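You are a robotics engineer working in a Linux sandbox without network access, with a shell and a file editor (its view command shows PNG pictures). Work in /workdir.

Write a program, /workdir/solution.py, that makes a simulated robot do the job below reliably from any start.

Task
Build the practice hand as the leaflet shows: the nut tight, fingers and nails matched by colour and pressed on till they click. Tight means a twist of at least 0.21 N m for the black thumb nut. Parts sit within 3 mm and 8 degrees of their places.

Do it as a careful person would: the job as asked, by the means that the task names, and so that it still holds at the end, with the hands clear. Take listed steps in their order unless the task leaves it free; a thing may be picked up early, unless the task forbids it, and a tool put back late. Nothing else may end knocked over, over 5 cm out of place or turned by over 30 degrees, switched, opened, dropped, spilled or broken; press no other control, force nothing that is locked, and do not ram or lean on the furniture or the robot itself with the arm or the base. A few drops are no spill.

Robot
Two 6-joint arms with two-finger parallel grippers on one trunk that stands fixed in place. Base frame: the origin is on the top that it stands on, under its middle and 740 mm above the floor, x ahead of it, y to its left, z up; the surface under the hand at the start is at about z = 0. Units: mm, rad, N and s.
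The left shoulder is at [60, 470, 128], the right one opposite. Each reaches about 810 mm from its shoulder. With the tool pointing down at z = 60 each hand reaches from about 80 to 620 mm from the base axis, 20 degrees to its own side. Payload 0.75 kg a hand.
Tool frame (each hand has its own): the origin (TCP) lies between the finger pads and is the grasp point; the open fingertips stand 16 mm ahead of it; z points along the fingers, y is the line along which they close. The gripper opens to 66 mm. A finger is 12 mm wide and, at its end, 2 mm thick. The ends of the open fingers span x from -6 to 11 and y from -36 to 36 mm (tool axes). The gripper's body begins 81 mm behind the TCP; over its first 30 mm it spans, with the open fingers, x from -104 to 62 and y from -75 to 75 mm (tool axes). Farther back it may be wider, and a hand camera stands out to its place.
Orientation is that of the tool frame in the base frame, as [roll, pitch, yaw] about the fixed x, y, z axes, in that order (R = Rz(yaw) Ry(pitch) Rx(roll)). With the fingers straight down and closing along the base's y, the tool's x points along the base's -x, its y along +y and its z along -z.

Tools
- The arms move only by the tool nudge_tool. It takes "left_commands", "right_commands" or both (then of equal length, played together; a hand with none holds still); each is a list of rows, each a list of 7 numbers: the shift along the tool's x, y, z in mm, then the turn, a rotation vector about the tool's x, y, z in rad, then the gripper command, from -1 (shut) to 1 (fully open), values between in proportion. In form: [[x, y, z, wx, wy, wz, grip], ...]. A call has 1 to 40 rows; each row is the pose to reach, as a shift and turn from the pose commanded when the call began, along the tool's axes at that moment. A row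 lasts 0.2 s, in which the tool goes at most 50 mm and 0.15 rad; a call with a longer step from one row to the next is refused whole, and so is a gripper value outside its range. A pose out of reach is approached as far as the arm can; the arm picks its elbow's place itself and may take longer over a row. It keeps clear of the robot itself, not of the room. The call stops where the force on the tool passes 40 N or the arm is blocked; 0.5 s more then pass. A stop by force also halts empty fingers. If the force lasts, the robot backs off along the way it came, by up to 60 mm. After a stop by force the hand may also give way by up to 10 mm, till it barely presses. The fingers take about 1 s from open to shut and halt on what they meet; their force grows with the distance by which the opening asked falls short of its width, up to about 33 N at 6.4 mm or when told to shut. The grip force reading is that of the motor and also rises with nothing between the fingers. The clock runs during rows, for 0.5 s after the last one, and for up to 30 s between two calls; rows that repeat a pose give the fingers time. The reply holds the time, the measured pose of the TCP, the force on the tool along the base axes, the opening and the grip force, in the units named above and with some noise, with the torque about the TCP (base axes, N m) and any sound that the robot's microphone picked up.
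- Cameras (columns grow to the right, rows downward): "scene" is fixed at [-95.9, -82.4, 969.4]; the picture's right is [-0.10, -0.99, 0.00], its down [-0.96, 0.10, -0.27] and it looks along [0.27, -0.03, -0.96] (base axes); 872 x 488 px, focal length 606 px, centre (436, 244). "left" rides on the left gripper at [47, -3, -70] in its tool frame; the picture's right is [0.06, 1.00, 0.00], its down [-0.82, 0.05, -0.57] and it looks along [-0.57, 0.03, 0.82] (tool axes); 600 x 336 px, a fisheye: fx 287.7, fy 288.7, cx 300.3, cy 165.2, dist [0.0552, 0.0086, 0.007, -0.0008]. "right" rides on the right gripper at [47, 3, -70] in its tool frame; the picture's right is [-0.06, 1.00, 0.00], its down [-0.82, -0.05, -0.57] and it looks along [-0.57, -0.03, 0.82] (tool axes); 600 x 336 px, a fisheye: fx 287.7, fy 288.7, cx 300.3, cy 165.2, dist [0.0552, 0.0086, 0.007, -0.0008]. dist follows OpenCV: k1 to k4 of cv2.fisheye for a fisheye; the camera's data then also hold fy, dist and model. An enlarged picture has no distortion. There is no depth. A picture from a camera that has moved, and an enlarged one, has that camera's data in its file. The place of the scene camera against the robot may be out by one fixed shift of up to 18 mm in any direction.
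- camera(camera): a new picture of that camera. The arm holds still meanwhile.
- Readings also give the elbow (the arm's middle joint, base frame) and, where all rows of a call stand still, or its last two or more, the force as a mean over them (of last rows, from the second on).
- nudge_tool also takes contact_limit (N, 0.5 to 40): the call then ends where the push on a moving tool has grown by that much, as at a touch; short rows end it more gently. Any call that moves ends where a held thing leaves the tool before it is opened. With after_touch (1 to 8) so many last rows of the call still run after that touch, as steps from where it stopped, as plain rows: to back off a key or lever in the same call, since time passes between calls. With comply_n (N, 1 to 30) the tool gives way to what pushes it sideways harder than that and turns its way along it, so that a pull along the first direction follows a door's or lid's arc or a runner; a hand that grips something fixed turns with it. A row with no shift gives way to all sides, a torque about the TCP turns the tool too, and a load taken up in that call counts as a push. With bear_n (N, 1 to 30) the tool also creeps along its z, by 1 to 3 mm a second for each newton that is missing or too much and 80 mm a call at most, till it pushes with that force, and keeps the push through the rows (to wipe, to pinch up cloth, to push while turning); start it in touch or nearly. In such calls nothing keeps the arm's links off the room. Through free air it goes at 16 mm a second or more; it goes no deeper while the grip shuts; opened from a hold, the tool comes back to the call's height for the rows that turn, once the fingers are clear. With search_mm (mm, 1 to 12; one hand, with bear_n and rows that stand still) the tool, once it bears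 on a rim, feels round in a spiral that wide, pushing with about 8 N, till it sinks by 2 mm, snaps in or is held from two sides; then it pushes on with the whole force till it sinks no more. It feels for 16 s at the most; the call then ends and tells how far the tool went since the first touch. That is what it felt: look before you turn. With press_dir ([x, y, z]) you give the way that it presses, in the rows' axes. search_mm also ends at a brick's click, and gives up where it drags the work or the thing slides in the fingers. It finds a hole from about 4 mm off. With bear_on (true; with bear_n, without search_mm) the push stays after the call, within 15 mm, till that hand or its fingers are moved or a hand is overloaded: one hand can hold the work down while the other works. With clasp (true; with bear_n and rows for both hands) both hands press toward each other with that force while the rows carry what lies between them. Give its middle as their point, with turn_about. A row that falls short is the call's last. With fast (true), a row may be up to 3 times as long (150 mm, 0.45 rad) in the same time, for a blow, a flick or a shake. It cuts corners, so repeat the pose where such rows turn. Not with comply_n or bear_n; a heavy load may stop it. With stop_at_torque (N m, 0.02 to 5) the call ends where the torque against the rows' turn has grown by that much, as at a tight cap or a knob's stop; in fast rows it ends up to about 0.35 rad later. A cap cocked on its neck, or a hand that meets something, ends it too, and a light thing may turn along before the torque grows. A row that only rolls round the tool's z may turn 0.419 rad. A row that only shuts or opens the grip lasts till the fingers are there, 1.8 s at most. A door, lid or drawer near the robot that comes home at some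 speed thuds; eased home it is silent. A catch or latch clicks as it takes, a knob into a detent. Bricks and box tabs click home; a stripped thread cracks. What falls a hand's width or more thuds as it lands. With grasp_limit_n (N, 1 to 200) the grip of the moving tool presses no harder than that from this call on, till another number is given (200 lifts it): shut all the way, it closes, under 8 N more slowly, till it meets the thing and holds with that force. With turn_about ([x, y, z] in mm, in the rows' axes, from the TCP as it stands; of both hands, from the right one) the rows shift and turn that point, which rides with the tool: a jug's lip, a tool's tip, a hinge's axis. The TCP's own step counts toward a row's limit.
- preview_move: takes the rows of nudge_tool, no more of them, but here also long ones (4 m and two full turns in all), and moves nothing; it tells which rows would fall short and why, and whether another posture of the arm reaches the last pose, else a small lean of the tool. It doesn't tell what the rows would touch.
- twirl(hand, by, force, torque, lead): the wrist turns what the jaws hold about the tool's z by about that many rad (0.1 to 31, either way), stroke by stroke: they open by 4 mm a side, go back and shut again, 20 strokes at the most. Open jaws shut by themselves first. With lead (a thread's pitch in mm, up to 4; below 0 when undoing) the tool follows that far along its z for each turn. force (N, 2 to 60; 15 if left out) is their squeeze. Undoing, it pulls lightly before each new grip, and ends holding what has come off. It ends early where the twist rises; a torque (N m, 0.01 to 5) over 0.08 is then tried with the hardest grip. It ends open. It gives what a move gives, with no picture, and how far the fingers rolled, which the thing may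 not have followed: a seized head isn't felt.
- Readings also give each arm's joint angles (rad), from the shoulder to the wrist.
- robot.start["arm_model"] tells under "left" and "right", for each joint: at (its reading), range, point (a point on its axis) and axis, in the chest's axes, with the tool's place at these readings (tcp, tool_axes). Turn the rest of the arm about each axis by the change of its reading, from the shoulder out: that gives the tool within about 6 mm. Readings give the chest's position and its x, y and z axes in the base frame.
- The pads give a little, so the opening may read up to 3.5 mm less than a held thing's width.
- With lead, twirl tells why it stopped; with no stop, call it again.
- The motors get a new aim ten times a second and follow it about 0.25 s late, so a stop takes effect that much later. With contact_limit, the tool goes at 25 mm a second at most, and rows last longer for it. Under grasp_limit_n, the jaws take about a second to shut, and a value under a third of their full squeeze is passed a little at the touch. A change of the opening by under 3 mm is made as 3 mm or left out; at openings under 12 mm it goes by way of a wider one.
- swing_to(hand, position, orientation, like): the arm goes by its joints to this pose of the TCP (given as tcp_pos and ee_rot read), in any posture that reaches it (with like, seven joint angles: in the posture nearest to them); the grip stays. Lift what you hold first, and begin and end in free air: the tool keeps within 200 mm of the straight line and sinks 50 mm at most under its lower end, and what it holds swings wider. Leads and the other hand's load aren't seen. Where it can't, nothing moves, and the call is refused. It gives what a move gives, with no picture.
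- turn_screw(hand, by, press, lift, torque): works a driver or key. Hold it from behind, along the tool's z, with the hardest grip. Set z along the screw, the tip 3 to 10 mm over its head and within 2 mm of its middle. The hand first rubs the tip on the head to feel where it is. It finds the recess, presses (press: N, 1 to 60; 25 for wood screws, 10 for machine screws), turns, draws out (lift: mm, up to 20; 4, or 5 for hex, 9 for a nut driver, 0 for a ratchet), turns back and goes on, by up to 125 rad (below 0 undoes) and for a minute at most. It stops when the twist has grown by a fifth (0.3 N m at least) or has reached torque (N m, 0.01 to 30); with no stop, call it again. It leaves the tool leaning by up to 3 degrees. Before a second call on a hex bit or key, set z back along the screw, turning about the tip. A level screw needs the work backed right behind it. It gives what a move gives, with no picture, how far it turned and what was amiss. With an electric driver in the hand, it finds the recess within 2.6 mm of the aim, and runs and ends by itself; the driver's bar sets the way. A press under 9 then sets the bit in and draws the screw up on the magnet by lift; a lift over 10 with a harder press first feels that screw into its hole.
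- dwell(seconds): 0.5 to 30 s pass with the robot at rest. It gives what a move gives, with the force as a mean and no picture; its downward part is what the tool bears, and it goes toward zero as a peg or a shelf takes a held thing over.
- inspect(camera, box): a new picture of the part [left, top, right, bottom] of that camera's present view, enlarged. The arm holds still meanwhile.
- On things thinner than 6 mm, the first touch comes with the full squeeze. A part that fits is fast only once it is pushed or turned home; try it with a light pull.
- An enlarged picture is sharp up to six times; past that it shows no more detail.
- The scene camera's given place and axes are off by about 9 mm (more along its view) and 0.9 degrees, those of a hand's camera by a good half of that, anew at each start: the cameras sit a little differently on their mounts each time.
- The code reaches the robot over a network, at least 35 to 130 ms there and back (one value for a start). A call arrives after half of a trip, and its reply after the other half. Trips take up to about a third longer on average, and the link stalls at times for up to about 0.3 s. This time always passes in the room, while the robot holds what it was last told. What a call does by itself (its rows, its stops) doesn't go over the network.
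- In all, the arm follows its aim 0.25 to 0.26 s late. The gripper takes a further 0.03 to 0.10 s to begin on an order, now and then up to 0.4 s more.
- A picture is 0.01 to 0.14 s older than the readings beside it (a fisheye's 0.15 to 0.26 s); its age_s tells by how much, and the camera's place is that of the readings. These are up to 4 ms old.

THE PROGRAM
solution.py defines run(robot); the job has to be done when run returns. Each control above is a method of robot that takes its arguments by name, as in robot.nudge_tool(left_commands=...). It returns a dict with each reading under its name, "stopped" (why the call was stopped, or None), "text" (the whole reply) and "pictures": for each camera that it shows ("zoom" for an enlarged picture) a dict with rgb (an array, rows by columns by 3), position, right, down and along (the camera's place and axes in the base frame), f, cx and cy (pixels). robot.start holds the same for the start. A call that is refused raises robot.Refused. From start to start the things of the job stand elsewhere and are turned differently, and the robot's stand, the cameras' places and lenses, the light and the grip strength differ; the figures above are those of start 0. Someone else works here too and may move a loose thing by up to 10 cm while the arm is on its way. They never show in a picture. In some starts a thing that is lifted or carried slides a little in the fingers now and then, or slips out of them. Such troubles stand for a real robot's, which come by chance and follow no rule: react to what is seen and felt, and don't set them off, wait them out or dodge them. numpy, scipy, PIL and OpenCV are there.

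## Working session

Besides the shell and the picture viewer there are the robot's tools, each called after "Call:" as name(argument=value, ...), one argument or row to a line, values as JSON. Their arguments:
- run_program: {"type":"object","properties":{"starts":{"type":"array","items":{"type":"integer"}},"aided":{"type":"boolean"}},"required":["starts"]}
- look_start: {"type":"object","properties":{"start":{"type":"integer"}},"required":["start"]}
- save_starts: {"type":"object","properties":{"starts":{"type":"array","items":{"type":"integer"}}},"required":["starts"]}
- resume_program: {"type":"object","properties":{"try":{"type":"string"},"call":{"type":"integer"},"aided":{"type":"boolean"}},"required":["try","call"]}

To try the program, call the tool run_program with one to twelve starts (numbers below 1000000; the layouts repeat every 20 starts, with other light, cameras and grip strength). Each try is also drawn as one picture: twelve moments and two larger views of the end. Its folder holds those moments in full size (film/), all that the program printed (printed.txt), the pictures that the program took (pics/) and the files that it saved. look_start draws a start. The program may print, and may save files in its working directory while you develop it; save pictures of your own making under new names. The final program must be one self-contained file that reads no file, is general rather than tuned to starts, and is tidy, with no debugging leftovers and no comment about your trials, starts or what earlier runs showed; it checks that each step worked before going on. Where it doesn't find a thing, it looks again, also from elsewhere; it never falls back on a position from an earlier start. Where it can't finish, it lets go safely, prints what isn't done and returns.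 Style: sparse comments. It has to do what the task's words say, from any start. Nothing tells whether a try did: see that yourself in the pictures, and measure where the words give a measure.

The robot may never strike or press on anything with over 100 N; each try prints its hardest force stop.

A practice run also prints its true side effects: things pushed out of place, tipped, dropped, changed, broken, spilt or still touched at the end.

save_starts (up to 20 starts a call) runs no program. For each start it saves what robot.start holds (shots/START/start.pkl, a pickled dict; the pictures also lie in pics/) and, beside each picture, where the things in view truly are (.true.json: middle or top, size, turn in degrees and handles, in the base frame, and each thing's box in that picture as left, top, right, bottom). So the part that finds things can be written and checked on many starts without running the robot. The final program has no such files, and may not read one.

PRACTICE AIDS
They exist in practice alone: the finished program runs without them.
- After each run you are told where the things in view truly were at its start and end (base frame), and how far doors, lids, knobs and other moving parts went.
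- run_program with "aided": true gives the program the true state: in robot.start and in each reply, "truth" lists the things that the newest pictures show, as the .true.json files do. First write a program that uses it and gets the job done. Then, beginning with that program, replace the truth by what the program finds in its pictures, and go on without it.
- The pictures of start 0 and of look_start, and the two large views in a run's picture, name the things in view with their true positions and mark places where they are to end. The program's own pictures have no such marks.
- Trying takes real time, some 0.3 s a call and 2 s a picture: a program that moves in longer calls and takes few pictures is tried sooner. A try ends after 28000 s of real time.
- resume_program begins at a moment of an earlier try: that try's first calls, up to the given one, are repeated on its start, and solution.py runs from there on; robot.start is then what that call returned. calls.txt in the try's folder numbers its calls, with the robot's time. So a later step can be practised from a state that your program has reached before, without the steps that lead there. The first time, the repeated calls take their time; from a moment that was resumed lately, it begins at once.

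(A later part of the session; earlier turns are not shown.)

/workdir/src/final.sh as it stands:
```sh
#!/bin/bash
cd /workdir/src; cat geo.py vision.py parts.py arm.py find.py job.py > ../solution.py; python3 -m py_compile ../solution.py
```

```bash
cd /workdir/runs; ls -d 06[23]_*; grep -E "plug|pressed|offset|picked|put_back|rolled|^pick|heard|STOP|EXC|^==|grip |descend|settle False|asm" 063_start68/notes.txt | cut -c1-200; cat 063_start68/printed.txt; cd ../src; for f in geo vision parts arm find job; do cmp $f.py ${f}_v11.py; done
```

```text
062_start52
062_start53
062_start54
062_start55
062_start57
062_start58
062_start60
062_start61
062_start62
062_start63
062_start67
062_start68
063_start68
== washer call 170 cpu 1 wall 580 [ 0.3  -0.39  0.34  0.19 -0.18 -0.08] [-0.37 -0.52 -0.79  0.22  0.11 -0.5 ]
  grip left 0.39 [ 2.05  3.55 17.41] 20 120
  grip right 0.91 [-3.63  0.   17.72] 3 0
  grip right 0.91 [-3.63  0.   17.72] 3 0
  grip right -0.54 [-4.1   0.   17.41] 20 0
  descend [0.73 0.54]
picked washer right width 19.4 tip in part [ 3.06 -0.03  3.68] tilt 22.5 camera x 0.92
  ov7 asm 0.65 d [ 0.35  0.91 -0.46  0.05  0.11 -0.03] edge 112/146 post 51/51 top 15/25 stud 28/28 pin 25/25 hole 12/28 peg 31/71 tab 13/70
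  ov9 asm 0.67 d [-0.17  0.15 -0.15 -0.01  0.02 -0.01] edge 111/144 post 51/51 top 13/23 stud 31/31 pin 25/25 hole 12/28 peg 27/71 tab 22/63
  ov10 asm 0.59 d [ 0.03 -0.16 -0.03 -0.04  0.01  0.02] edge 131/182 post 71/71 top 25/36 stud 31/31 pin 11/25 hole 7/28 peg 30/93 tab 22/93
offset washer [ 0.3  -0.16  0.75  0.24  0.52  0.09] clicked False
== thumb_nut call 216 cpu 5 wall 665 [ 0.3  -0.39  0.34  0.19 -0.18 -0.08] [-0.33 -0.44 -0.59  0.26  0.09 -0.2 ]
  grip left 0.87 [-2.41 -8.98 19.82] 25 -105
  grip right 0.85 [-2.41 -8.98 19.82] 25 -135
  grip left 0.87 [-2.41 -8.98 19.82] 25 -105
  grip left 0.88 [-6.58 -6.58 19.82] 25 -75
  descend [ 0.56 -0.28]
picked thumb nut left width 26.8 tip in part [-0.48 -0.6   6.02] tilt 23.0 camera x 0.6
  ov16 asm 0.55 d [-1.4  -0.51  1.27  0.4  -0.61  1.45] edge 91/174 post 0/38 top 2/11 stud 7/16 pin 8/25 hole 29/29 peg 60/61 tab 28/56
  ov17 asm 0.55 d [-1.39 -0.48  1.33  0.41 -0.63  1.5 ] edge 91/174 post 0/38 top 2/11 stud 8/16 pin 8/25 hole 29/29 peg 60/61 tab 28/56
  ov19 asm 0.59 d [-0.03 -0.12 -0.06  0.13 -0.08  0.01] edge 96/173 post 0/32 top 3/18 stud 13/22 pin 9/25 hole 28/28 peg 73/79 tab 32/51
  ov20 asm 0.54 d [ 0.99  0.   -1.05 -0.51  0.67 -1.42] edge 144/198 post 60/60 top 17/30 stud 20/20 pin 15/25 hole 4/28 peg 13/94 tab 16/84
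  ov21 asm 0.51 d [ 0.92 -0.03 -0.32 -0.21  1.06  0.14] edge 71/198 post 1/62 top 5/30 stud 20/20 pin 4/25 hole 21/28 peg 78/82 tab 71/82
offset thumb nut [ 0.13  0.13  1.07  0.01 -0.19  0.27] clicked False
== end call 260 cpu 12 wall 748 [ 0.28 -0.4   0.42  0.19 -0.17 -0.  ] [-0.33 -0.44 -0.59  0.26  0.09 -0.2 ]
True [ 0.3  -0.16 60.    0.    0.    0.09]
True [  0.16  -0.09  69.5    0.     0.   -74.73]
```

```bash
cd /workdir/src; ./final.sh; cp ../solution.py ../src/final_v11.py; wc -l ../solution.py; grep -nE "pickle|open\(|note\(|truth|aided" ../solution.py; python3 -m pyflakes ../solution.py 2>&1 | head; cd ../runs; for r in 062_* 060_*; do echo $r $(grep "^== end" $r/notes.txt | cut -c1-40) $(stat -c %y $r/st_pink_block.pkl | cut -c12-19) $(stat -c %y $r/log.pkl | cut -c12-19) $(stat -c %y $r/film.png | cut -c12-19); done; df -h /workdir | tail -1
```

```text
1751 ../solution.py
python3.13: No module named pyflakes
062_start52 == end call 975 cpu 103 wall 2552 [-0.16 03:59:22 04:40:26 00:00:00
062_start53 == end call 170 cpu 33 wall 272 [ 0.11 - 04:00:00 04:02:22 00:00:00
062_start54 == end call 972 cpu 92 wall 2464 [-0.34 03:59:17 04:38:46 00:00:00
062_start55 == end call 1011 cpu 105 wall 2664 [-0.2 03:59:24 04:42:21 00:00:00
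062_start57 == end call 1063 cpu 120 wall 2929 [-0.1 03:58:56 04:46:22 00:00:00
062_start58 == end call 1093 cpu 128 wall 3000 [ 0.2 03:59:19 04:47:54 00:00:00
062_start60 == end call 988 cpu 109 wall 2623 [ 0.54 03:59:07 04:41:28 00:00:00
062_start61 == end call 1052 cpu 107 wall 2962 [ 0.1 03:59:21 04:47:18 00:00:00
062_start62 == end call 1021 cpu 119 wall 2575 [ 0.3 03:59:08 04:40:38 00:00:00
062_start63 == end call 966 cpu 89 wall 2580 [-0.21 03:58:57 04:40:33 00:00:00
062_start67 == end call 1074 cpu 100 wall 2849 [ 0.2 03:58:48 04:45:01 00:00:00
062_start68 == end call 642 cpu 112 wall 1783 [ 0.34 03:58:39 04:27:18 00:00:00
060_start40 == end call 1155 cpu 119 wall 3441 [ 0.2 02:32:52 03:28:21 00:00:00
060_start41 == end call 679 cpu 219 wall 1409 [ 0.08 02:32:50 02:54:27 00:00:00
060_start42 == end call 931 cpu 102 wall 2581 [ 0.26 02:32:55 03:14:18 00:00:00
060_start43 == end call 931 cpu 105 wall 2509 [-0.26 02:32:29 03:12:41 00:00:00
060_start44 == end call 1026 cpu 131 wall 2824 [-0.3 02:32:51 03:18:05 00:00:00
060_start45 == end call 1338 cpu 260 wall 3786 [-0.1 02:33:03 03:34:15 00:00:00
060_start46 == end call 979 cpu 100 wall 2869 [-0.09 02:32:27 03:18:41 00:00:00
060_start47 == end call 1046 cpu 122 wall 2961 [-0.1 02:32:55 03:20:33 00:00:00
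060_start48 == end call 1035 cpu 111 wall 3265 [ 0.1 02:32:29 03:25:18 00:00:00
060_start50 == end call 1102 cpu 154 wall 3363 [-0.2 02:33:04 03:27:17 00:00:00
060_start51 == end call 1063 cpu 135 wall 3259 [ 0.1 02:32:56 03:25:21 00:00:00
060_start79 == end call 1155 cpu 168 wall 3599 [ 0.0 02:33:03 03:31:12 00:00:00
/dev/vda        252G   14G   68G  17% /
```

Call:
run_program(
  starts=[64,65,66,70,71,73,76,77,88,89,94,99],
)

```text
start 64: the program ran to its end; ended at 8757 s after 3726 calls; force stops 1, the hardest at 40 N; side effects: none; picture: runs/064_start64/film.png
truly, at the start (base frame, mm): black trainer plate middle [238.0, -45.0, 44.0], turned -89.0 degrees; pink wrist block middle [163.0, 168.0, 18.0], turned -3.0 degrees; practice palm middle [285.0, 207.0, 19.0], turned 105.0 degrees; wrist washer middle [239.0, 90.0, 17.0], turned -89.0 degrees; black thumb nut middle [103.0, 82.0, 16.0], turned -153.0 degrees; practice thumb middle [295.0, -202.0, 16.0], turned 59.0 degrees; index finger middle [92.0, -208.0, 13.0], turned -170.0 degrees; middle finger middle [348.0, -214.0, 16.0], turned 9.0 degrees; ring finger middle [191.0, -213.0, 16.0], turned -7.0 degrees; little finger middle [243.0, -204.0, 16.0], turned -23.0 degrees; blue false nail middle [193.0, -308.0, 22.0], turned 59.0 degrees; green false nail middle [347.0, -306.0, 22.0], turned 25.0 degrees; yellow false nail middle [244.0, -306.0, 22.0], turned 9.0 degrees; orange false nail middle [297.0, -305.0, 22.0], turned -7.0 degrees; pink false nail middle [141.0, -309.0, 22.0], turned -23.0 degrees; hand parts board middle [241.0, -45.0, 11.0], turned -89.0 degrees
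truly, at the end (base frame, mm): black trainer plate middle [238.0, -45.0, 44.0], turned -90.0 degrees; pink wrist block middle [305.0, -45.0, 28.0], turned 90.0 degrees; practice palm middle [271.0, -37.0, 49.0], turned -90.0 degrees; wrist washer middle [323.0, -45.0, 61.0], turned -91.0 degrees; black thumb nut middle [323.0, -45.0, 69.0], turned -136.0 degrees; practice thumb middle [266.0, 20.0, 50.0], turned -90.0 degrees; index finger middle [22.0, -141.0, 8.0], turned 140.0 degrees; middle finger middle [178.0, -29.0, 50.0], turned -90.0 degrees; ring finger middle [181.0, -60.0, 50.0], turned -90.0 degrees; little finger middle [198.0, -88.0, 50.0], turned -89.0 degrees; blue false nail middle [251.0, 43.0, 55.0], turned -91.0 degrees; green false nail middle [347.0, -305.0, 22.0], turned 25.0 degrees; yellow false nail middle [141.0, -22.0, 54.0], turned -90.0 degrees; orange false nail middle [147.0, -66.0, 54.0], turned -90.0 degrees; pink false nail middle [174.0, -101.0, 54.0], turned -89.0 degrees; teal face towel middle [375.0, 419.0, 22.0], its own corners [[468.0, 491.0, 5.0], [379.0, 390.0, 3.0], [439.0, 387.0, 14.0], [277.0, 532.0, 3.0]], 24% lying open
Once more: the pink block slipped out.
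Once more: the palm slipped out.
Once more: the green finger could not be picked up.
Once more: the green finger could not be picked up.
Once more: the green finger could not be picked up.
Once more: the green finger could not be picked up.
Once more: the green finger could not be picked up.
Once more: the green finger could not be picked up.
Once more: the left hand was held up on its way.
Once more: the green finger could not be picked up.
Left out: the green finger could not be picked up.
Not done: green finger, green nail.

start 65: the program ran to its end; ended at 2014 s after 1132 calls; force stops 0; side effects: none; picture: runs/064_start65/film.png
truly, at the start (base frame, mm): black trainer plate middle [233.0, -40.0, 44.0], turned -90.0 degrees; pink wrist block middle [99.0, 229.0, 18.0], turned 35.0 degrees; practice palm middle [277.0, 180.0, 19.0], turned -90.0 degrees; wrist washer middle [235.0, 95.0, 17.0], turned -90.0 degrees; black thumb nut middle [85.0, 91.0, 10.0], turned 29.0 degrees; practice thumb middle [287.0, -197.0, 16.0], turned 58.0 degrees; index finger middle [88.0, -199.0, 14.0], turned -171.0 degrees; middle finger middle [340.0, -210.0, 16.0], turned 8.0 degrees; ring finger middle [183.0, -207.0, 16.0], turned -8.0 degrees; little finger middle [235.0, -198.0, 16.0], turned -24.0 degrees; blue false nail middle [184.0, -302.0, 22.0], turned 58.0 degrees; green false nail middle [338.0, -302.0, 22.0], turned 24.0 degrees; yellow false nail middle [235.0, -301.0, 22.0], turned 8.0 degrees; orange false nail middle [288.0, -301.0, 22.0], turned -8.0 degrees; pink false nail middle [132.0, -302.0, 22.0], turned -24.0 degrees; hand parts board middle [235.0, -40.0, 11.0], turned -90.0 degrees
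truly, at the end (base frame, mm): black trainer plate middle [232.0, -42.0, 44.0], turned -90.0 degrees; pink wrist block middle [299.0, -42.0, 28.0], turned -90.0 degrees; practice palm middle [265.0, -34.0, 49.0], turned -90.0 degrees; wrist washer middle [317.0, -42.0, 61.0], turned -112.0 degrees; black thumb nut middle [317.0, -42.0, 69.0], turned 157.0 degrees; practice thumb middle [260.0, 23.0, 50.0], turned -90.0 degrees; index finger middle [185.0, 4.0, 50.0], turned -90.0 degrees; middle finger middle [172.0, -26.0, 50.0], turned -90.0 degrees; ring finger middle [175.0, -58.0, 50.0], turned -90.0 degrees; little finger middle [191.0, -86.0, 50.0], turned -89.0 degrees; blue false nail middle [244.0, 45.0, 54.0], turned -89.0 degrees; green false nail middle [154.0, 20.0, 54.0], turned -91.0 degrees; yellow false nail middle [134.0, -19.0, 54.0], turned -91.0 degrees; orange false nail middle [141.0, -63.0, 55.0], turned -90.0 degrees; pink false nail middle [167.0, -98.0, 54.0], turned -89.0 degrees; teal face towel middle [375.0, 419.0, 22.0], its own corners [[468.0, 492.0, 5.0], [379.0, 391.0, 3.0], [439.0, 387.0, 14.0], [277.0, 532.0, 3.0]], 24% lying open
The practice hand is built.

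start 66: the program ran to its end; ended at 1949 s after 1023 calls; force stops 0; side effects: none; picture: runs/064_start66/film.png
truly, at the start (base frame, mm): black trainer plate middle [236.0, -40.0, 44.0], turned -90.0 degrees; pink wrist block middle [92.0, 230.0, 17.0], turned -131.0 degrees; practice palm middle [320.0, 198.0, 19.0], turned 177.0 degrees; wrist washer middle [239.0, 95.0, 17.0], turned -90.0 degrees; black thumb nut middle [169.0, 95.0, 16.0], turned -90.0 degrees; practice thumb middle [290.0, -197.0, 16.0], turned 58.0 degrees; index finger middle [135.0, -205.0, 16.0], turned 24.0 degrees; middle finger middle [343.0, -210.0, 16.0], turned 8.0 degrees; ring finger middle [186.0, -207.0, 16.0], turned -8.0 degrees; little finger middle [238.0, -199.0, 16.0], turned -24.0 degrees; blue false nail middle [188.0, -302.0, 22.0], turned 58.0 degrees; green false nail middle [342.0, -302.0, 22.0], turned 24.0 degrees; yellow false nail middle [238.0, -301.0, 22.0], turned 8.0 degrees; orange false nail middle [291.0, -301.0, 22.0], turned -8.0 degrees; pink false nail middle [136.0, -302.0, 22.0], turned -24.0 degrees; teal face towel middle [375.0, 419.0, 22.0], its own corners [[468.0, 492.0, 5.0], [379.0, 391.0, 3.0], [439.0, 387.0, 14.0], [277.0, 532.0, 3.0]], 24% lying open
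truly, at the end (base frame, mm): black trainer plate middle [237.0, -41.0, 44.0], turned -90.0 degrees; pink wrist block middle [303.0, -41.0, 28.0], turned 90.0 degrees; practice palm middle [269.0, -33.0, 49.0], turned -91.0 degrees; wrist washer middle [321.0, -42.0, 61.0], turned -87.0 degrees; black thumb nut middle [321.0, -42.0, 69.0], turned 156.0 degrees; practice thumb middle [264.0, 24.0, 50.0], turned -91.0 degrees; index finger middle [189.0, 6.0, 50.0], turned -90.0 degrees; middle finger middle [176.0, -24.0, 50.0], turned -90.0 degrees; ring finger middle [178.0, -56.0, 50.0], turned -91.0 degrees; little finger middle [195.0, -83.0, 50.0], turned -91.0 degrees; blue false nail middle [249.0, 46.0, 56.0], turned -91.0 degrees; green false nail middle [159.0, 22.0, 54.0], turned -91.0 degrees; yellow false nail middle [138.0, -18.0, 55.0], turned -91.0 degrees; orange false nail middle [144.0, -61.0, 54.0], turned -91.0 degrees; pink false nail middle [171.0, -95.0, 55.0], turned -91.0 degrees; teal face towel middle [375.0, 419.0, 22.0], its own corners [[468.0, 492.0, 5.0], [379.0, 391.0, 3.0], [439.0, 387.0, 14.0], [277.0, 532.0, 3.0]], 24% lying open
Once more: the yellow finger slipped out.
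The practice hand is built.

start 70: the program ran to its end; ended at 1821 s after 1015 calls; force stops 0; side effects: none; picture: runs/064_start70/film.png
truly, at the start (base frame, mm): black trainer plate middle [232.0, 10.0, 44.0], turned -90.0 degrees; pink wrist block middle [78.0, 287.0, 16.0], turned -31.0 degrees; practice palm middle [277.0, 230.0, 19.0], turned -90.0 degrees; wrist washer middle [235.0, 145.0, 17.0], turned -90.0 degrees; black thumb nut middle [149.0, 136.0, 16.0], turned -169.0 degrees; practice thumb middle [287.0, -147.0, 16.0], turned 58.0 degrees; index finger middle [102.0, -167.0, 16.0], turned 47.0 degrees; middle finger middle [340.0, -160.0, 16.0], turned 8.0 degrees; ring finger middle [183.0, -157.0, 16.0], turned -8.0 degrees; little finger middle [235.0, -148.0, 16.0], turned -24.0 degrees; blue false nail middle [184.0, -252.0, 22.0], turned 58.0 degrees; green false nail middle [338.0, -252.0, 22.0], turned 24.0 degrees; yellow false nail middle [235.0, -251.0, 22.0], turned 8.0 degrees; orange false nail middle [288.0, -251.0, 22.0], turned -8.0 degrees; pink false nail middle [132.0, -252.0, 22.0], turned -24.0 degrees; hand parts board middle [235.0, 10.0, 11.0], turned -90.0 degrees
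truly, at the end (base frame, mm): black trainer plate middle [233.0, 8.0, 44.0], turned -90.0 degrees; pink wrist block middle [299.0, 7.0, 28.0], turned -90.0 degrees; practice palm middle [266.0, 16.0, 49.0], turned -90.0 degrees; wrist washer middle [317.0, 7.0, 61.0], turned -95.0 degrees; black thumb nut middle [317.0, 7.0, 69.0], turned -113.0 degrees; practice thumb middle [261.0, 73.0, 50.0], turned -91.0 degrees; index finger middle [186.0, 55.0, 50.0], turned -90.0 degrees; middle finger middle [172.0, 25.0, 50.0], turned -90.0 degrees; ring finger middle [175.0, -7.0, 50.0], turned -90.0 degrees; little finger middle [192.0, -35.0, 50.0], turned -90.0 degrees; blue false nail middle [245.0, 95.0, 54.0], turned -91.0 degrees; green false nail middle [155.0, 70.0, 55.0], turned -91.0 degrees; yellow false nail middle [136.0, 31.0, 55.0], turned -90.0 degrees; orange false nail middle [141.0, -13.0, 54.0], turned -91.0 degrees; pink false nail middle [168.0, -48.0, 55.0], turned -90.0 degrees; teal face towel middle [375.0, 469.0, 22.0], its own corners [[468.0, 542.0, 5.0], [379.0, 441.0, 3.0], [439.0, 437.0, 14.0], [277.0, 582.0, 3.0]], 24% lying open
The practice hand is built.

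start 71: the program ran to its end; ended at 1888 s after 1043 calls; force stops 0; side effects: none; picture: runs/064_start71/film.png
truly, at the start (base frame, mm): black trainer plate middle [239.0, -59.0, 44.0], turned -89.0 degrees; pink wrist block middle [131.0, 217.0, 18.0], turned 77.0 degrees; practice palm middle [257.0, 196.0, 19.0], turned -4.0 degrees; wrist washer middle [238.0, 76.0, 17.0], turned -89.0 degrees; black thumb nut middle [106.0, 64.0, 16.0], turned -91.0 degrees; practice thumb middle [296.0, -215.0, 16.0], turned 59.0 degrees; index finger middle [107.0, -211.0, 16.0], turned -94.0 degrees; middle finger middle [349.0, -226.0, 16.0], turned 9.0 degrees; ring finger middle [192.0, -227.0, 16.0], turned -7.0 degrees; little finger middle [244.0, -217.0, 16.0], turned -23.0 degrees; blue false nail middle [196.0, -322.0, 22.0], turned 59.0 degrees; green false nail middle [350.0, -318.0, 22.0], turned 25.0 degrees; yellow false nail middle [246.0, -319.0, 22.0], turned 9.0 degrees; orange false nail middle [299.0, -318.0, 22.0], turned -7.0 degrees; pink false nail middle [144.0, -323.0, 22.0], turned -23.0 degrees; teal face towel middle [375.0, 419.0, 22.0], its own corners [[468.0, 491.0, 5.0], [379.0, 390.0, 3.0], [439.0, 387.0, 14.0], [277.0, 532.0, 3.0]], 24% lying open
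truly, at the end (base frame, mm): black trainer plate middle [238.0, -59.0, 44.0], turned -89.0 degrees; pink wrist block middle [303.0, -58.0, 28.0], turned -89.0 degrees; practice palm middle [270.0, -50.0, 49.0], turned -89.0 degrees; wrist washer middle [323.0, -58.0, 61.0], turned -83.0 degrees; black thumb nut middle [322.0, -58.0, 69.0], turned -69.0 degrees; practice thumb middle [264.0, 6.0, 50.0], turned -89.0 degrees; index finger middle [189.0, -14.0, 50.0], turned -89.0 degrees; middle finger middle [177.0, -44.0, 50.0], turned -89.0 degrees; ring finger middle [180.0, -76.0, 50.0], turned -89.0 degrees; little finger middle [197.0, -103.0, 50.0], turned -89.0 degrees; blue false nail middle [247.0, 28.0, 54.0], turned -89.0 degrees; green false nail middle [158.0, 1.0, 54.0], turned -90.0 degrees; yellow false nail middle [139.0, -38.0, 54.0], turned -89.0 degrees; orange false nail middle [146.0, -82.0, 54.0], turned -89.0 degrees; pink false nail middle [173.0, -116.0, 54.0], turned -89.0 degrees; teal face towel middle [375.0, 419.0, 22.0], its own corners [[468.0, 491.0, 5.0], [379.0, 390.0, 3.0], [439.0, 387.0, 14.0], [277.0, 532.0, 3.0]], 24% lying open
The practice hand is built.

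start 73: the program ran to its end; ended at 1804 s after 970 calls; force stops 0; side effects: none; picture: runs/064_start73/film.png
truly, at the start (base frame, mm): black trainer plate middle [240.0, -55.0, 44.0], turned -90.0 degrees; pink wrist block middle [54.0, 176.0, 10.0], turned -52.0 degrees; practice palm middle [287.0, 165.0, 19.0], turned -90.0 degrees; wrist washer middle [244.0, 80.0, 17.0], turned -90.0 degrees; black thumb nut middle [117.0, 86.0, 16.0], turned -116.0 degrees; practice thumb middle [293.0, -212.0, 16.0], turned 58.0 degrees; index finger middle [138.0, -219.0, 16.0], turned 24.0 degrees; middle finger middle [346.0, -226.0, 16.0], turned 8.0 degrees; ring finger middle [189.0, -221.0, 16.0], turned -8.0 degrees; little finger middle [241.0, -213.0, 16.0], turned -24.0 degrees; blue false nail middle [189.0, -317.0, 22.0], turned 58.0 degrees; green false nail middle [343.0, -317.0, 22.0], turned 24.0 degrees; yellow false nail middle [240.0, -315.0, 22.0], turned 8.0 degrees; orange false nail middle [293.0, -316.0, 22.0], turned -8.0 degrees; pink false nail middle [137.0, -316.0, 22.0], turned -24.0 degrees; teal face towel middle [375.0, 419.0, 22.0], its own corners [[468.0, 492.0, 5.0], [379.0, 391.0, 3.0], [439.0, 387.0, 14.0], [277.0, 532.0, 3.0]], 24% lying open
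truly, at the end (base frame, mm): black trainer plate middle [240.0, -55.0, 44.0], turned -90.0 degrees; pink wrist block middle [306.0, -55.0, 28.0], turned 90.0 degrees; practice palm middle [273.0, -48.0, 49.0], turned -91.0 degrees; wrist washer middle [325.0, -56.0, 61.0], turned -88.0 degrees; black thumb nut middle [325.0, -56.0, 69.0], turned -113.0 degrees; practice thumb middle [268.0, 9.0, 50.0], turned -91.0 degrees; index finger middle [194.0, -8.0, 50.0], turned -91.0 degrees; middle finger middle [180.0, -38.0, 50.0], turned -91.0 degrees; ring finger middle [182.0, -70.0, 50.0], turned -91.0 degrees; little finger middle [199.0, -98.0, 50.0], turned -91.0 degrees; blue false nail middle [253.0, 32.0, 54.0], turned -91.0 degrees; green false nail middle [163.0, 7.0, 54.0], turned -91.0 degrees; yellow false nail middle [143.0, -31.0, 54.0], turned -92.0 degrees; orange false nail middle [148.0, -75.0, 54.0], turned -92.0 degrees; pink false nail middle [174.0, -110.0, 54.0], turned -91.0 degrees; teal face towel middle [375.0, 419.0, 22.0], its own corners [[468.0, 492.0, 5.0], [379.0, 391.0, 3.0], [439.0, 387.0, 14.0], [277.0, 532.0, 3.0]], 24% lying open
The practice hand is built.

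start 76: the program ran to its end; ended at 2037 s after 1186 calls; force stops 0; side effects: none; picture: runs/064_start76/film.png
truly, at the start (base frame, mm): black trainer plate middle [232.0, -40.0, 44.0], turned -90.0 degrees; pink wrist block middle [76.0, 157.0, 15.0], turned -33.0 degrees; practice palm middle [278.0, 180.0, 19.0], turned -90.0 degrees; wrist washer middle [235.0, 95.0, 17.0], turned -90.0 degrees; black thumb nut middle [165.0, 95.0, 16.0], turned -90.0 degrees; practice thumb middle [287.0, -197.0, 16.0], turned 58.0 degrees; index finger middle [108.0, -206.0, 16.0], turned 158.0 degrees; middle finger middle [399.0, -250.0, 9.0], turned -98.0 degrees; ring finger middle [183.0, -207.0, 16.0], turned -8.0 degrees; little finger middle [235.0, -198.0, 16.0], turned -24.0 degrees; blue false nail middle [184.0, -302.0, 22.0], turned 58.0 degrees; green false nail middle [338.0, -302.0, 22.0], turned 24.0 degrees; yellow false nail middle [235.0, -301.0, 22.0], turned 8.0 degrees; orange false nail middle [287.0, -301.0, 22.0], turned -8.0 degrees; pink false nail middle [132.0, -302.0, 22.0], turned -24.0 degrees; hand parts board middle [235.0, -40.0, 11.0], turned -90.0 degrees
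truly, at the end (base frame, mm): black trainer plate middle [233.0, -42.0, 44.0], turned -91.0 degrees; pink wrist block middle [298.0, -43.0, 28.0], turned 90.0 degrees; practice palm middle [265.0, -35.0, 49.0], turned -90.0 degrees; wrist washer middle [317.0, -43.0, 61.0], turned -76.0 degrees; black thumb nut middle [317.0, -43.0, 69.0], turned 59.0 degrees; practice thumb middle [260.0, 22.0, 50.0], turned -90.0 degrees; index finger middle [185.0, 4.0, 50.0], turned -90.0 degrees; middle finger middle [172.0, -26.0, 50.0], turned -91.0 degrees; ring finger middle [174.0, -58.0, 50.0], turned -90.0 degrees; little finger middle [191.0, -86.0, 50.0], turned -90.0 degrees; blue false nail middle [245.0, 45.0, 55.0], turned -91.0 degrees; green false nail middle [154.0, 19.0, 54.0], turned -90.0 degrees; yellow false nail middle [134.0, -19.0, 54.0], turned -91.0 degrees; orange false nail middle [141.0, -64.0, 55.0], turned -90.0 degrees; pink false nail middle [167.0, -98.0, 54.0], turned -90.0 degrees; teal face towel middle [375.0, 419.0, 22.0], its own corners [[468.0, 491.0, 5.0], [379.0, 390.0, 3.0], [439.0, 387.0, 14.0], [277.0, 532.0, 3.0]], 24% lying open
Once more: the washer slipped out.
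The practice hand is built.

start 77: the program ran to its end; ended at 1855 s after 1003 calls; force stops 0; side effects: none; picture: runs/064_start77/film.png
truly, at the start (base frame, mm): black trainer plate middle [239.0, -41.0, 44.0], turned -89.0 degrees; pink wrist block middle [85.0, 243.0, 16.0], turned 134.0 degrees; practice palm middle [307.0, 209.0, 19.0], turned -92.0 degrees; wrist washer middle [239.0, 94.0, 17.0], turned -89.0 degrees; black thumb nut middle [169.0, 93.0, 16.0], turned -89.0 degrees; practice thumb middle [295.0, -198.0, 16.0], turned 59.0 degrees; index finger middle [140.0, -208.0, 16.0], turned 25.0 degrees; middle finger middle [348.0, -210.0, 16.0], turned 9.0 degrees; ring finger middle [191.0, -209.0, 16.0], turned -7.0 degrees; little finger middle [243.0, -200.0, 16.0], turned -23.0 degrees; blue false nail middle [194.0, -304.0, 22.0], turned 59.0 degrees; green false nail middle [348.0, -302.0, 22.0], turned 25.0 degrees; yellow false nail middle [244.0, -302.0, 22.0], turned 9.0 degrees; orange false nail middle [297.0, -301.0, 22.0], turned -7.0 degrees; pink false nail middle [142.0, -304.0, 22.0], turned -23.0 degrees; teal face towel middle [375.0, 419.0, 22.0], its own corners [[468.0, 492.0, 5.0], [379.0, 391.0, 3.0], [439.0, 387.0, 14.0], [277.0, 532.0, 3.0]], 24% lying open
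truly, at the end (base frame, mm): black trainer plate middle [239.0, -42.0, 44.0], turned -89.0 degrees; pink wrist block middle [305.0, -41.0, 28.0], turned -89.0 degrees; practice palm middle [271.0, -34.0, 49.0], turned -89.0 degrees; wrist washer middle [323.0, -41.0, 61.0], turned -91.0 degrees; black thumb nut middle [323.0, -41.0, 69.0], turned 155.0 degrees; practice thumb middle [265.0, 23.0, 50.0], turned -89.0 degrees; index finger middle [191.0, 3.0, 50.0], turned -89.0 degrees; middle finger middle [178.0, -28.0, 50.0], turned -89.0 degrees; ring finger middle [181.0, -59.0, 50.0], turned -89.0 degrees; little finger middle [199.0, -86.0, 50.0], turned -89.0 degrees; blue false nail middle [249.0, 45.0, 54.0], turned -89.0 degrees; green false nail middle [160.0, 18.0, 56.0], turned -90.0 degrees; yellow false nail middle [141.0, -22.0, 54.0], turned -89.0 degrees; orange false nail middle [148.0, -65.0, 55.0], turned -89.0 degrees; pink false nail middle [175.0, -99.0, 54.0], turned -89.0 degrees; teal face towel middle [375.0, 419.0, 22.0], its own corners [[468.0, 492.0, 5.0], [379.0, 391.0, 3.0], [439.0, 387.0, 14.0], [277.0, 532.0, 3.0]], 24% lying open
Once more: the pink block has shifted in the jaws.
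The practice hand is built.

start 88: the program ran to its end; ended at 1775 s after 928 calls; force stops 0; side effects: none; picture: runs/064_start88/film.png
truly, at the start (base frame, mm): black trainer plate middle [240.0, -56.0, 44.0], turned -91.0 degrees; pink wrist block middle [35.0, 208.0, 10.0], turned 123.0 degrees; practice palm middle [296.0, 199.0, 19.0], turned 63.0 degrees; wrist washer middle [244.0, 79.0, 17.0], turned -91.0 degrees; black thumb nut middle [136.0, 82.0, 16.0], turned 139.0 degrees; practice thumb middle [292.0, -214.0, 16.0], turned 57.0 degrees; index finger middle [136.0, -220.0, 16.0], turned 23.0 degrees; middle finger middle [344.0, -228.0, 16.0], turned 7.0 degrees; ring finger middle [187.0, -222.0, 16.0], turned -9.0 degrees; little finger middle [239.0, -214.0, 16.0], turned -25.0 degrees; blue false nail middle [187.0, -317.0, 22.0], turned 57.0 degrees; green false nail middle [341.0, -319.0, 22.0], turned 23.0 degrees; yellow false nail middle [238.0, -317.0, 22.0], turned 7.0 degrees; orange false nail middle [291.0, -317.0, 22.0], turned -9.0 degrees; pink false nail middle [135.0, -316.0, 22.0], turned -25.0 degrees; teal face towel middle [375.0, 419.0, 22.0], its own corners [[468.0, 491.0, 5.0], [379.0, 390.0, 3.0], [439.0, 387.0, 14.0], [277.0, 532.0, 3.0]], 24% lying open
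truly, at the end (base frame, mm): black trainer plate middle [240.0, -56.0, 44.0], turned -91.0 degrees; pink wrist block middle [306.0, -57.0, 28.0], turned 89.0 degrees; practice palm middle [273.0, -49.0, 49.0], turned -91.0 degrees; wrist washer middle [324.0, -58.0, 61.0], turned -70.0 degrees; black thumb nut middle [324.0, -57.0, 69.0], turned 22.0 degrees; practice thumb middle [269.0, 8.0, 50.0], turned -91.0 degrees; index finger middle [194.0, -9.0, 50.0], turned -91.0 degrees; middle finger middle [180.0, -39.0, 50.0], turned -91.0 degrees; ring finger middle [182.0, -70.0, 50.0], turned -92.0 degrees; little finger middle [198.0, -99.0, 50.0], turned -91.0 degrees; blue false nail middle [254.0, 31.0, 54.0], turned -92.0 degrees; green false nail middle [163.0, 7.0, 55.0], turned -91.0 degrees; yellow false nail middle [143.0, -31.0, 54.0], turned -92.0 degrees; orange false nail middle [148.0, -75.0, 55.0], turned -92.0 degrees; pink false nail middle [174.0, -110.0, 54.0], turned -91.0 degrees; teal face towel middle [375.0, 419.0, 22.0], its own corners [[468.0, 491.0, 5.0], [379.0, 390.0, 3.0], [439.0, 387.0, 14.0], [277.0, 532.0, 3.0]], 24% lying open
The practice hand is built.

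start 89: the program ran to its end; ended at 1858 s after 1006 calls; force stops 0; side effects: none; picture: runs/064_start89/film.png
truly, at the start (base frame, mm): black trainer plate middle [231.0, -41.0, 44.0], turned -90.0 degrees; pink wrist block middle [110.0, 251.0, 18.0], turned -155.0 degrees; practice palm middle [275.0, 179.0, 19.0], turned -90.0 degrees; wrist washer middle [233.0, 94.0, 17.0], turned -90.0 degrees; black thumb nut middle [163.0, 93.0, 16.0], turned -90.0 degrees; practice thumb middle [287.0, -198.0, 16.0], turned 58.0 degrees; index finger middle [131.0, -207.0, 16.0], turned 24.0 degrees; middle finger middle [340.0, -211.0, 16.0], turned 8.0 degrees; ring finger middle [183.0, -209.0, 16.0], turned -8.0 degrees; little finger middle [235.0, -200.0, 16.0], turned -24.0 degrees; blue false nail middle [185.0, -304.0, 22.0], turned 58.0 degrees; green false nail middle [339.0, -302.0, 22.0], turned 24.0 degrees; yellow false nail middle [235.0, -302.0, 22.0], turned 8.0 degrees; orange false nail middle [288.0, -301.0, 22.0], turned -8.0 degrees; pink false nail middle [133.0, -304.0, 22.0], turned -24.0 degrees; hand parts board middle [234.0, -41.0, 11.0], turned -90.0 degrees
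truly, at the end (base frame, mm): black trainer plate middle [231.0, -42.0, 44.0], turned -90.0 degrees; pink wrist block middle [298.0, -41.0, 28.0], turned 91.0 degrees; practice palm middle [265.0, -33.0, 49.0], turned -89.0 degrees; wrist washer middle [315.0, -41.0, 61.0], turned -87.0 degrees; black thumb nut middle [316.0, -41.0, 69.0], turned -174.0 degrees; practice thumb middle [258.0, 23.0, 50.0], turned -90.0 degrees; index finger middle [184.0, 4.0, 50.0], turned -89.0 degrees; middle finger middle [171.0, -26.0, 50.0], turned -89.0 degrees; ring finger middle [174.0, -57.0, 50.0], turned -90.0 degrees; little finger middle [191.0, -85.0, 50.0], turned -90.0 degrees; blue false nail middle [243.0, 46.0, 54.0], turned -90.0 degrees; green false nail middle [153.0, 19.0, 54.0], turned -90.0 degrees; yellow false nail middle [133.0, -20.0, 55.0], turned -90.0 degrees; orange false nail middle [140.0, -63.0, 54.0], turned -90.0 degrees; pink false nail middle [167.0, -98.0, 54.0], turned -90.0 degrees; teal face towel middle [375.0, 419.0, 22.0], its own corners [[468.0, 492.0, 5.0], [379.0, 391.0, 3.0], [439.0, 387.0, 14.0], [277.0, 532.0, 3.0]], 24% lying open
The practice hand is built.

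start 94: the program ran to its end; ended at 1778 s after 994 calls; force stops 0; side effects: none; picture: runs/064_start94/film.png
truly, at the start (base frame, mm): black trainer plate middle [241.0, -55.0, 44.0], turned -89.0 degrees; pink wrist block middle [118.0, 167.0, 18.0], turned -168.0 degrees; practice palm middle [323.0, 165.0, 19.0], turned -92.0 degrees; wrist washer middle [240.0, 80.0, 17.0], turned -89.0 degrees; black thumb nut middle [170.0, 78.0, 16.0], turned -89.0 degrees; practice thumb middle [299.0, -211.0, 16.0], turned 59.0 degrees; index finger middle [117.0, -205.0, 16.0], turned 102.0 degrees; middle finger middle [352.0, -222.0, 16.0], turned 9.0 degrees; ring finger middle [195.0, -223.0, 16.0], turned -7.0 degrees; little finger middle [247.0, -213.0, 16.0], turned -23.0 degrees; blue false nail middle [199.0, -318.0, 22.0], turned 59.0 degrees; green false nail middle [353.0, -314.0, 22.0], turned 25.0 degrees; yellow false nail middle [249.0, -316.0, 22.0], turned 9.0 degrees; orange false nail middle [302.0, -314.0, 22.0], turned -7.0 degrees; pink false nail middle [147.0, -319.0, 22.0], turned -23.0 degrees; teal face towel middle [375.0, 419.0, 22.0], its own corners [[468.0, 492.0, 5.0], [379.0, 391.0, 3.0], [439.0, 387.0, 14.0], [277.0, 532.0, 3.0]], 24% lying open
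truly, at the end (base frame, mm): black trainer plate middle [240.0, -56.0, 44.0], turned -89.0 degrees; pink wrist block middle [307.0, -55.0, 28.0], turned 91.0 degrees; practice palm middle [274.0, -47.0, 49.0], turned -89.0 degrees; wrist washer middle [325.0, -54.0, 61.0], turned -88.0 degrees; black thumb nut middle [325.0, -54.0, 69.0], turned -156.0 degrees; practice thumb middle [268.0, 9.0, 50.0], turned -89.0 degrees; index finger middle [193.0, -10.0, 50.0], turned -90.0 degrees; middle finger middle [180.0, -40.0, 50.0], turned -89.0 degrees; ring finger middle [183.0, -71.0, 50.0], turned -90.0 degrees; little finger middle [201.0, -100.0, 50.0], turned -88.0 degrees; blue false nail middle [252.0, 32.0, 54.0], turned -90.0 degrees; green false nail middle [162.0, 5.0, 54.0], turned -90.0 degrees; yellow false nail middle [143.0, -35.0, 54.0], turned -90.0 degrees; orange false nail middle [149.0, -77.0, 55.0], turned -90.0 degrees; pink false nail middle [177.0, -113.0, 54.0], turned -88.0 degrees; teal face towel middle [375.0, 419.0, 22.0], its own corners [[468.0, 492.0, 5.0], [379.0, 391.0, 3.0], [439.0, 387.0, 14.0], [277.0, 532.0, 3.0]], 24% lying open
The practice hand is built.

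start 99: the program ran to its end; ended at 1849 s after 994 calls; force stops 0; side effects: none; picture: runs/064_start99/film.png
truly, at the start (base frame, mm): black trainer plate middle [259.0, -4.0, 44.0], turned -91.0 degrees; pink wrist block middle [143.0, 248.0, 18.0], turned 124.0 degrees; practice palm middle [284.0, 221.0, 19.0], turned -89.0 degrees; wrist washer middle [242.0, 136.0, 17.0], turned -89.0 degrees; black thumb nut middle [139.0, 127.0, 16.0], turned 154.0 degrees; practice thumb middle [297.0, -156.0, 16.0], turned 59.0 degrees; index finger middle [142.0, -165.0, 16.0], turned 25.0 degrees; middle finger middle [350.0, -168.0, 16.0], turned 9.0 degrees; ring finger middle [193.0, -167.0, 16.0], turned -7.0 degrees; little finger middle [245.0, -157.0, 16.0], turned -23.0 degrees; blue false nail middle [196.0, -262.0, 22.0], turned 59.0 degrees; green false nail middle [350.0, -260.0, 22.0], turned 25.0 degrees; yellow false nail middle [246.0, -260.0, 22.0], turned 9.0 degrees; orange false nail middle [299.0, -259.0, 22.0], turned -7.0 degrees; pink false nail middle [144.0, -262.0, 22.0], turned -23.0 degrees; hand parts board middle [244.0, 1.0, 11.0], turned -89.0 degrees
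truly, at the end (base frame, mm): black trainer plate middle [259.0, -5.0, 44.0], turned -91.0 degrees; pink wrist block middle [325.0, -6.0, 28.0], turned -91.0 degrees; practice palm middle [292.0, 3.0, 49.0], turned -91.0 degrees; wrist washer middle [343.0, -7.0, 61.0], turned -93.0 degrees; black thumb nut middle [343.0, -6.0, 69.0], turned 138.0 degrees; practice thumb middle [287.0, 60.0, 50.0], turned -91.0 degrees; index finger middle [212.0, 43.0, 50.0], turned -91.0 degrees; middle finger middle [198.0, 13.0, 50.0], turned -91.0 degrees; ring finger middle [201.0, -19.0, 50.0], turned -91.0 degrees; little finger middle [217.0, -47.0, 50.0], turned -91.0 degrees; blue false nail middle [272.0, 82.0, 54.0], turned -91.0 degrees; green false nail middle [181.0, 58.0, 54.0], turned -92.0 degrees; yellow false nail middle [161.0, 19.0, 54.0], turned -92.0 degrees; orange false nail middle [166.0, -24.0, 54.0], turned -92.0 degrees; pink false nail middle [193.0, -59.0, 54.0], turned -91.0 degrees; teal face towel middle [375.0, 469.0, 22.0], its own corners [[468.0, 542.0, 5.0], [379.0, 441.0, 3.0], [439.0, 437.0, 14.0], [277.0, 582.0, 3.0]], 24% lying open
The practice hand is built.
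```

```bash
cd /workdir; cmp solution.py src/final_v11.py && echo "solution.py is the tidy build"; ls runs/064_start64 runs/064_start65; ls runs/064_start64/pics | wc -l; tail -3 runs/064_start64/calls.txt; cat runs/064_start64/printed.txt
```

```text
solution.py is the tidy build
runs/064_start64:
calls.txt
film
film.png
pics
printed.txt
solution.py

runs/064_start65:
calls.txt
film
film.png
pics
printed.txt
solution.py
1110
3724 8754.3 s nudge_tool
3725 8755.5 s nudge_tool
3726 8756.7 s nudge_tool
Once more: the pink block slipped out.
Once more: the palm slipped out.
Once more: the green finger could not be picked up.
Once more: the green finger could not be picked up.
Once more: the green finger could not be picked up.
Once more: the green finger could not be picked up.
Once more: the green finger could not be picked up.
Once more: the green finger could not be picked up.
Once more: the left hand was held up on its way.
Once more: the green finger could not be picked up.
Left out: the green finger could not be picked up.
Not done: green finger, green nail.
```

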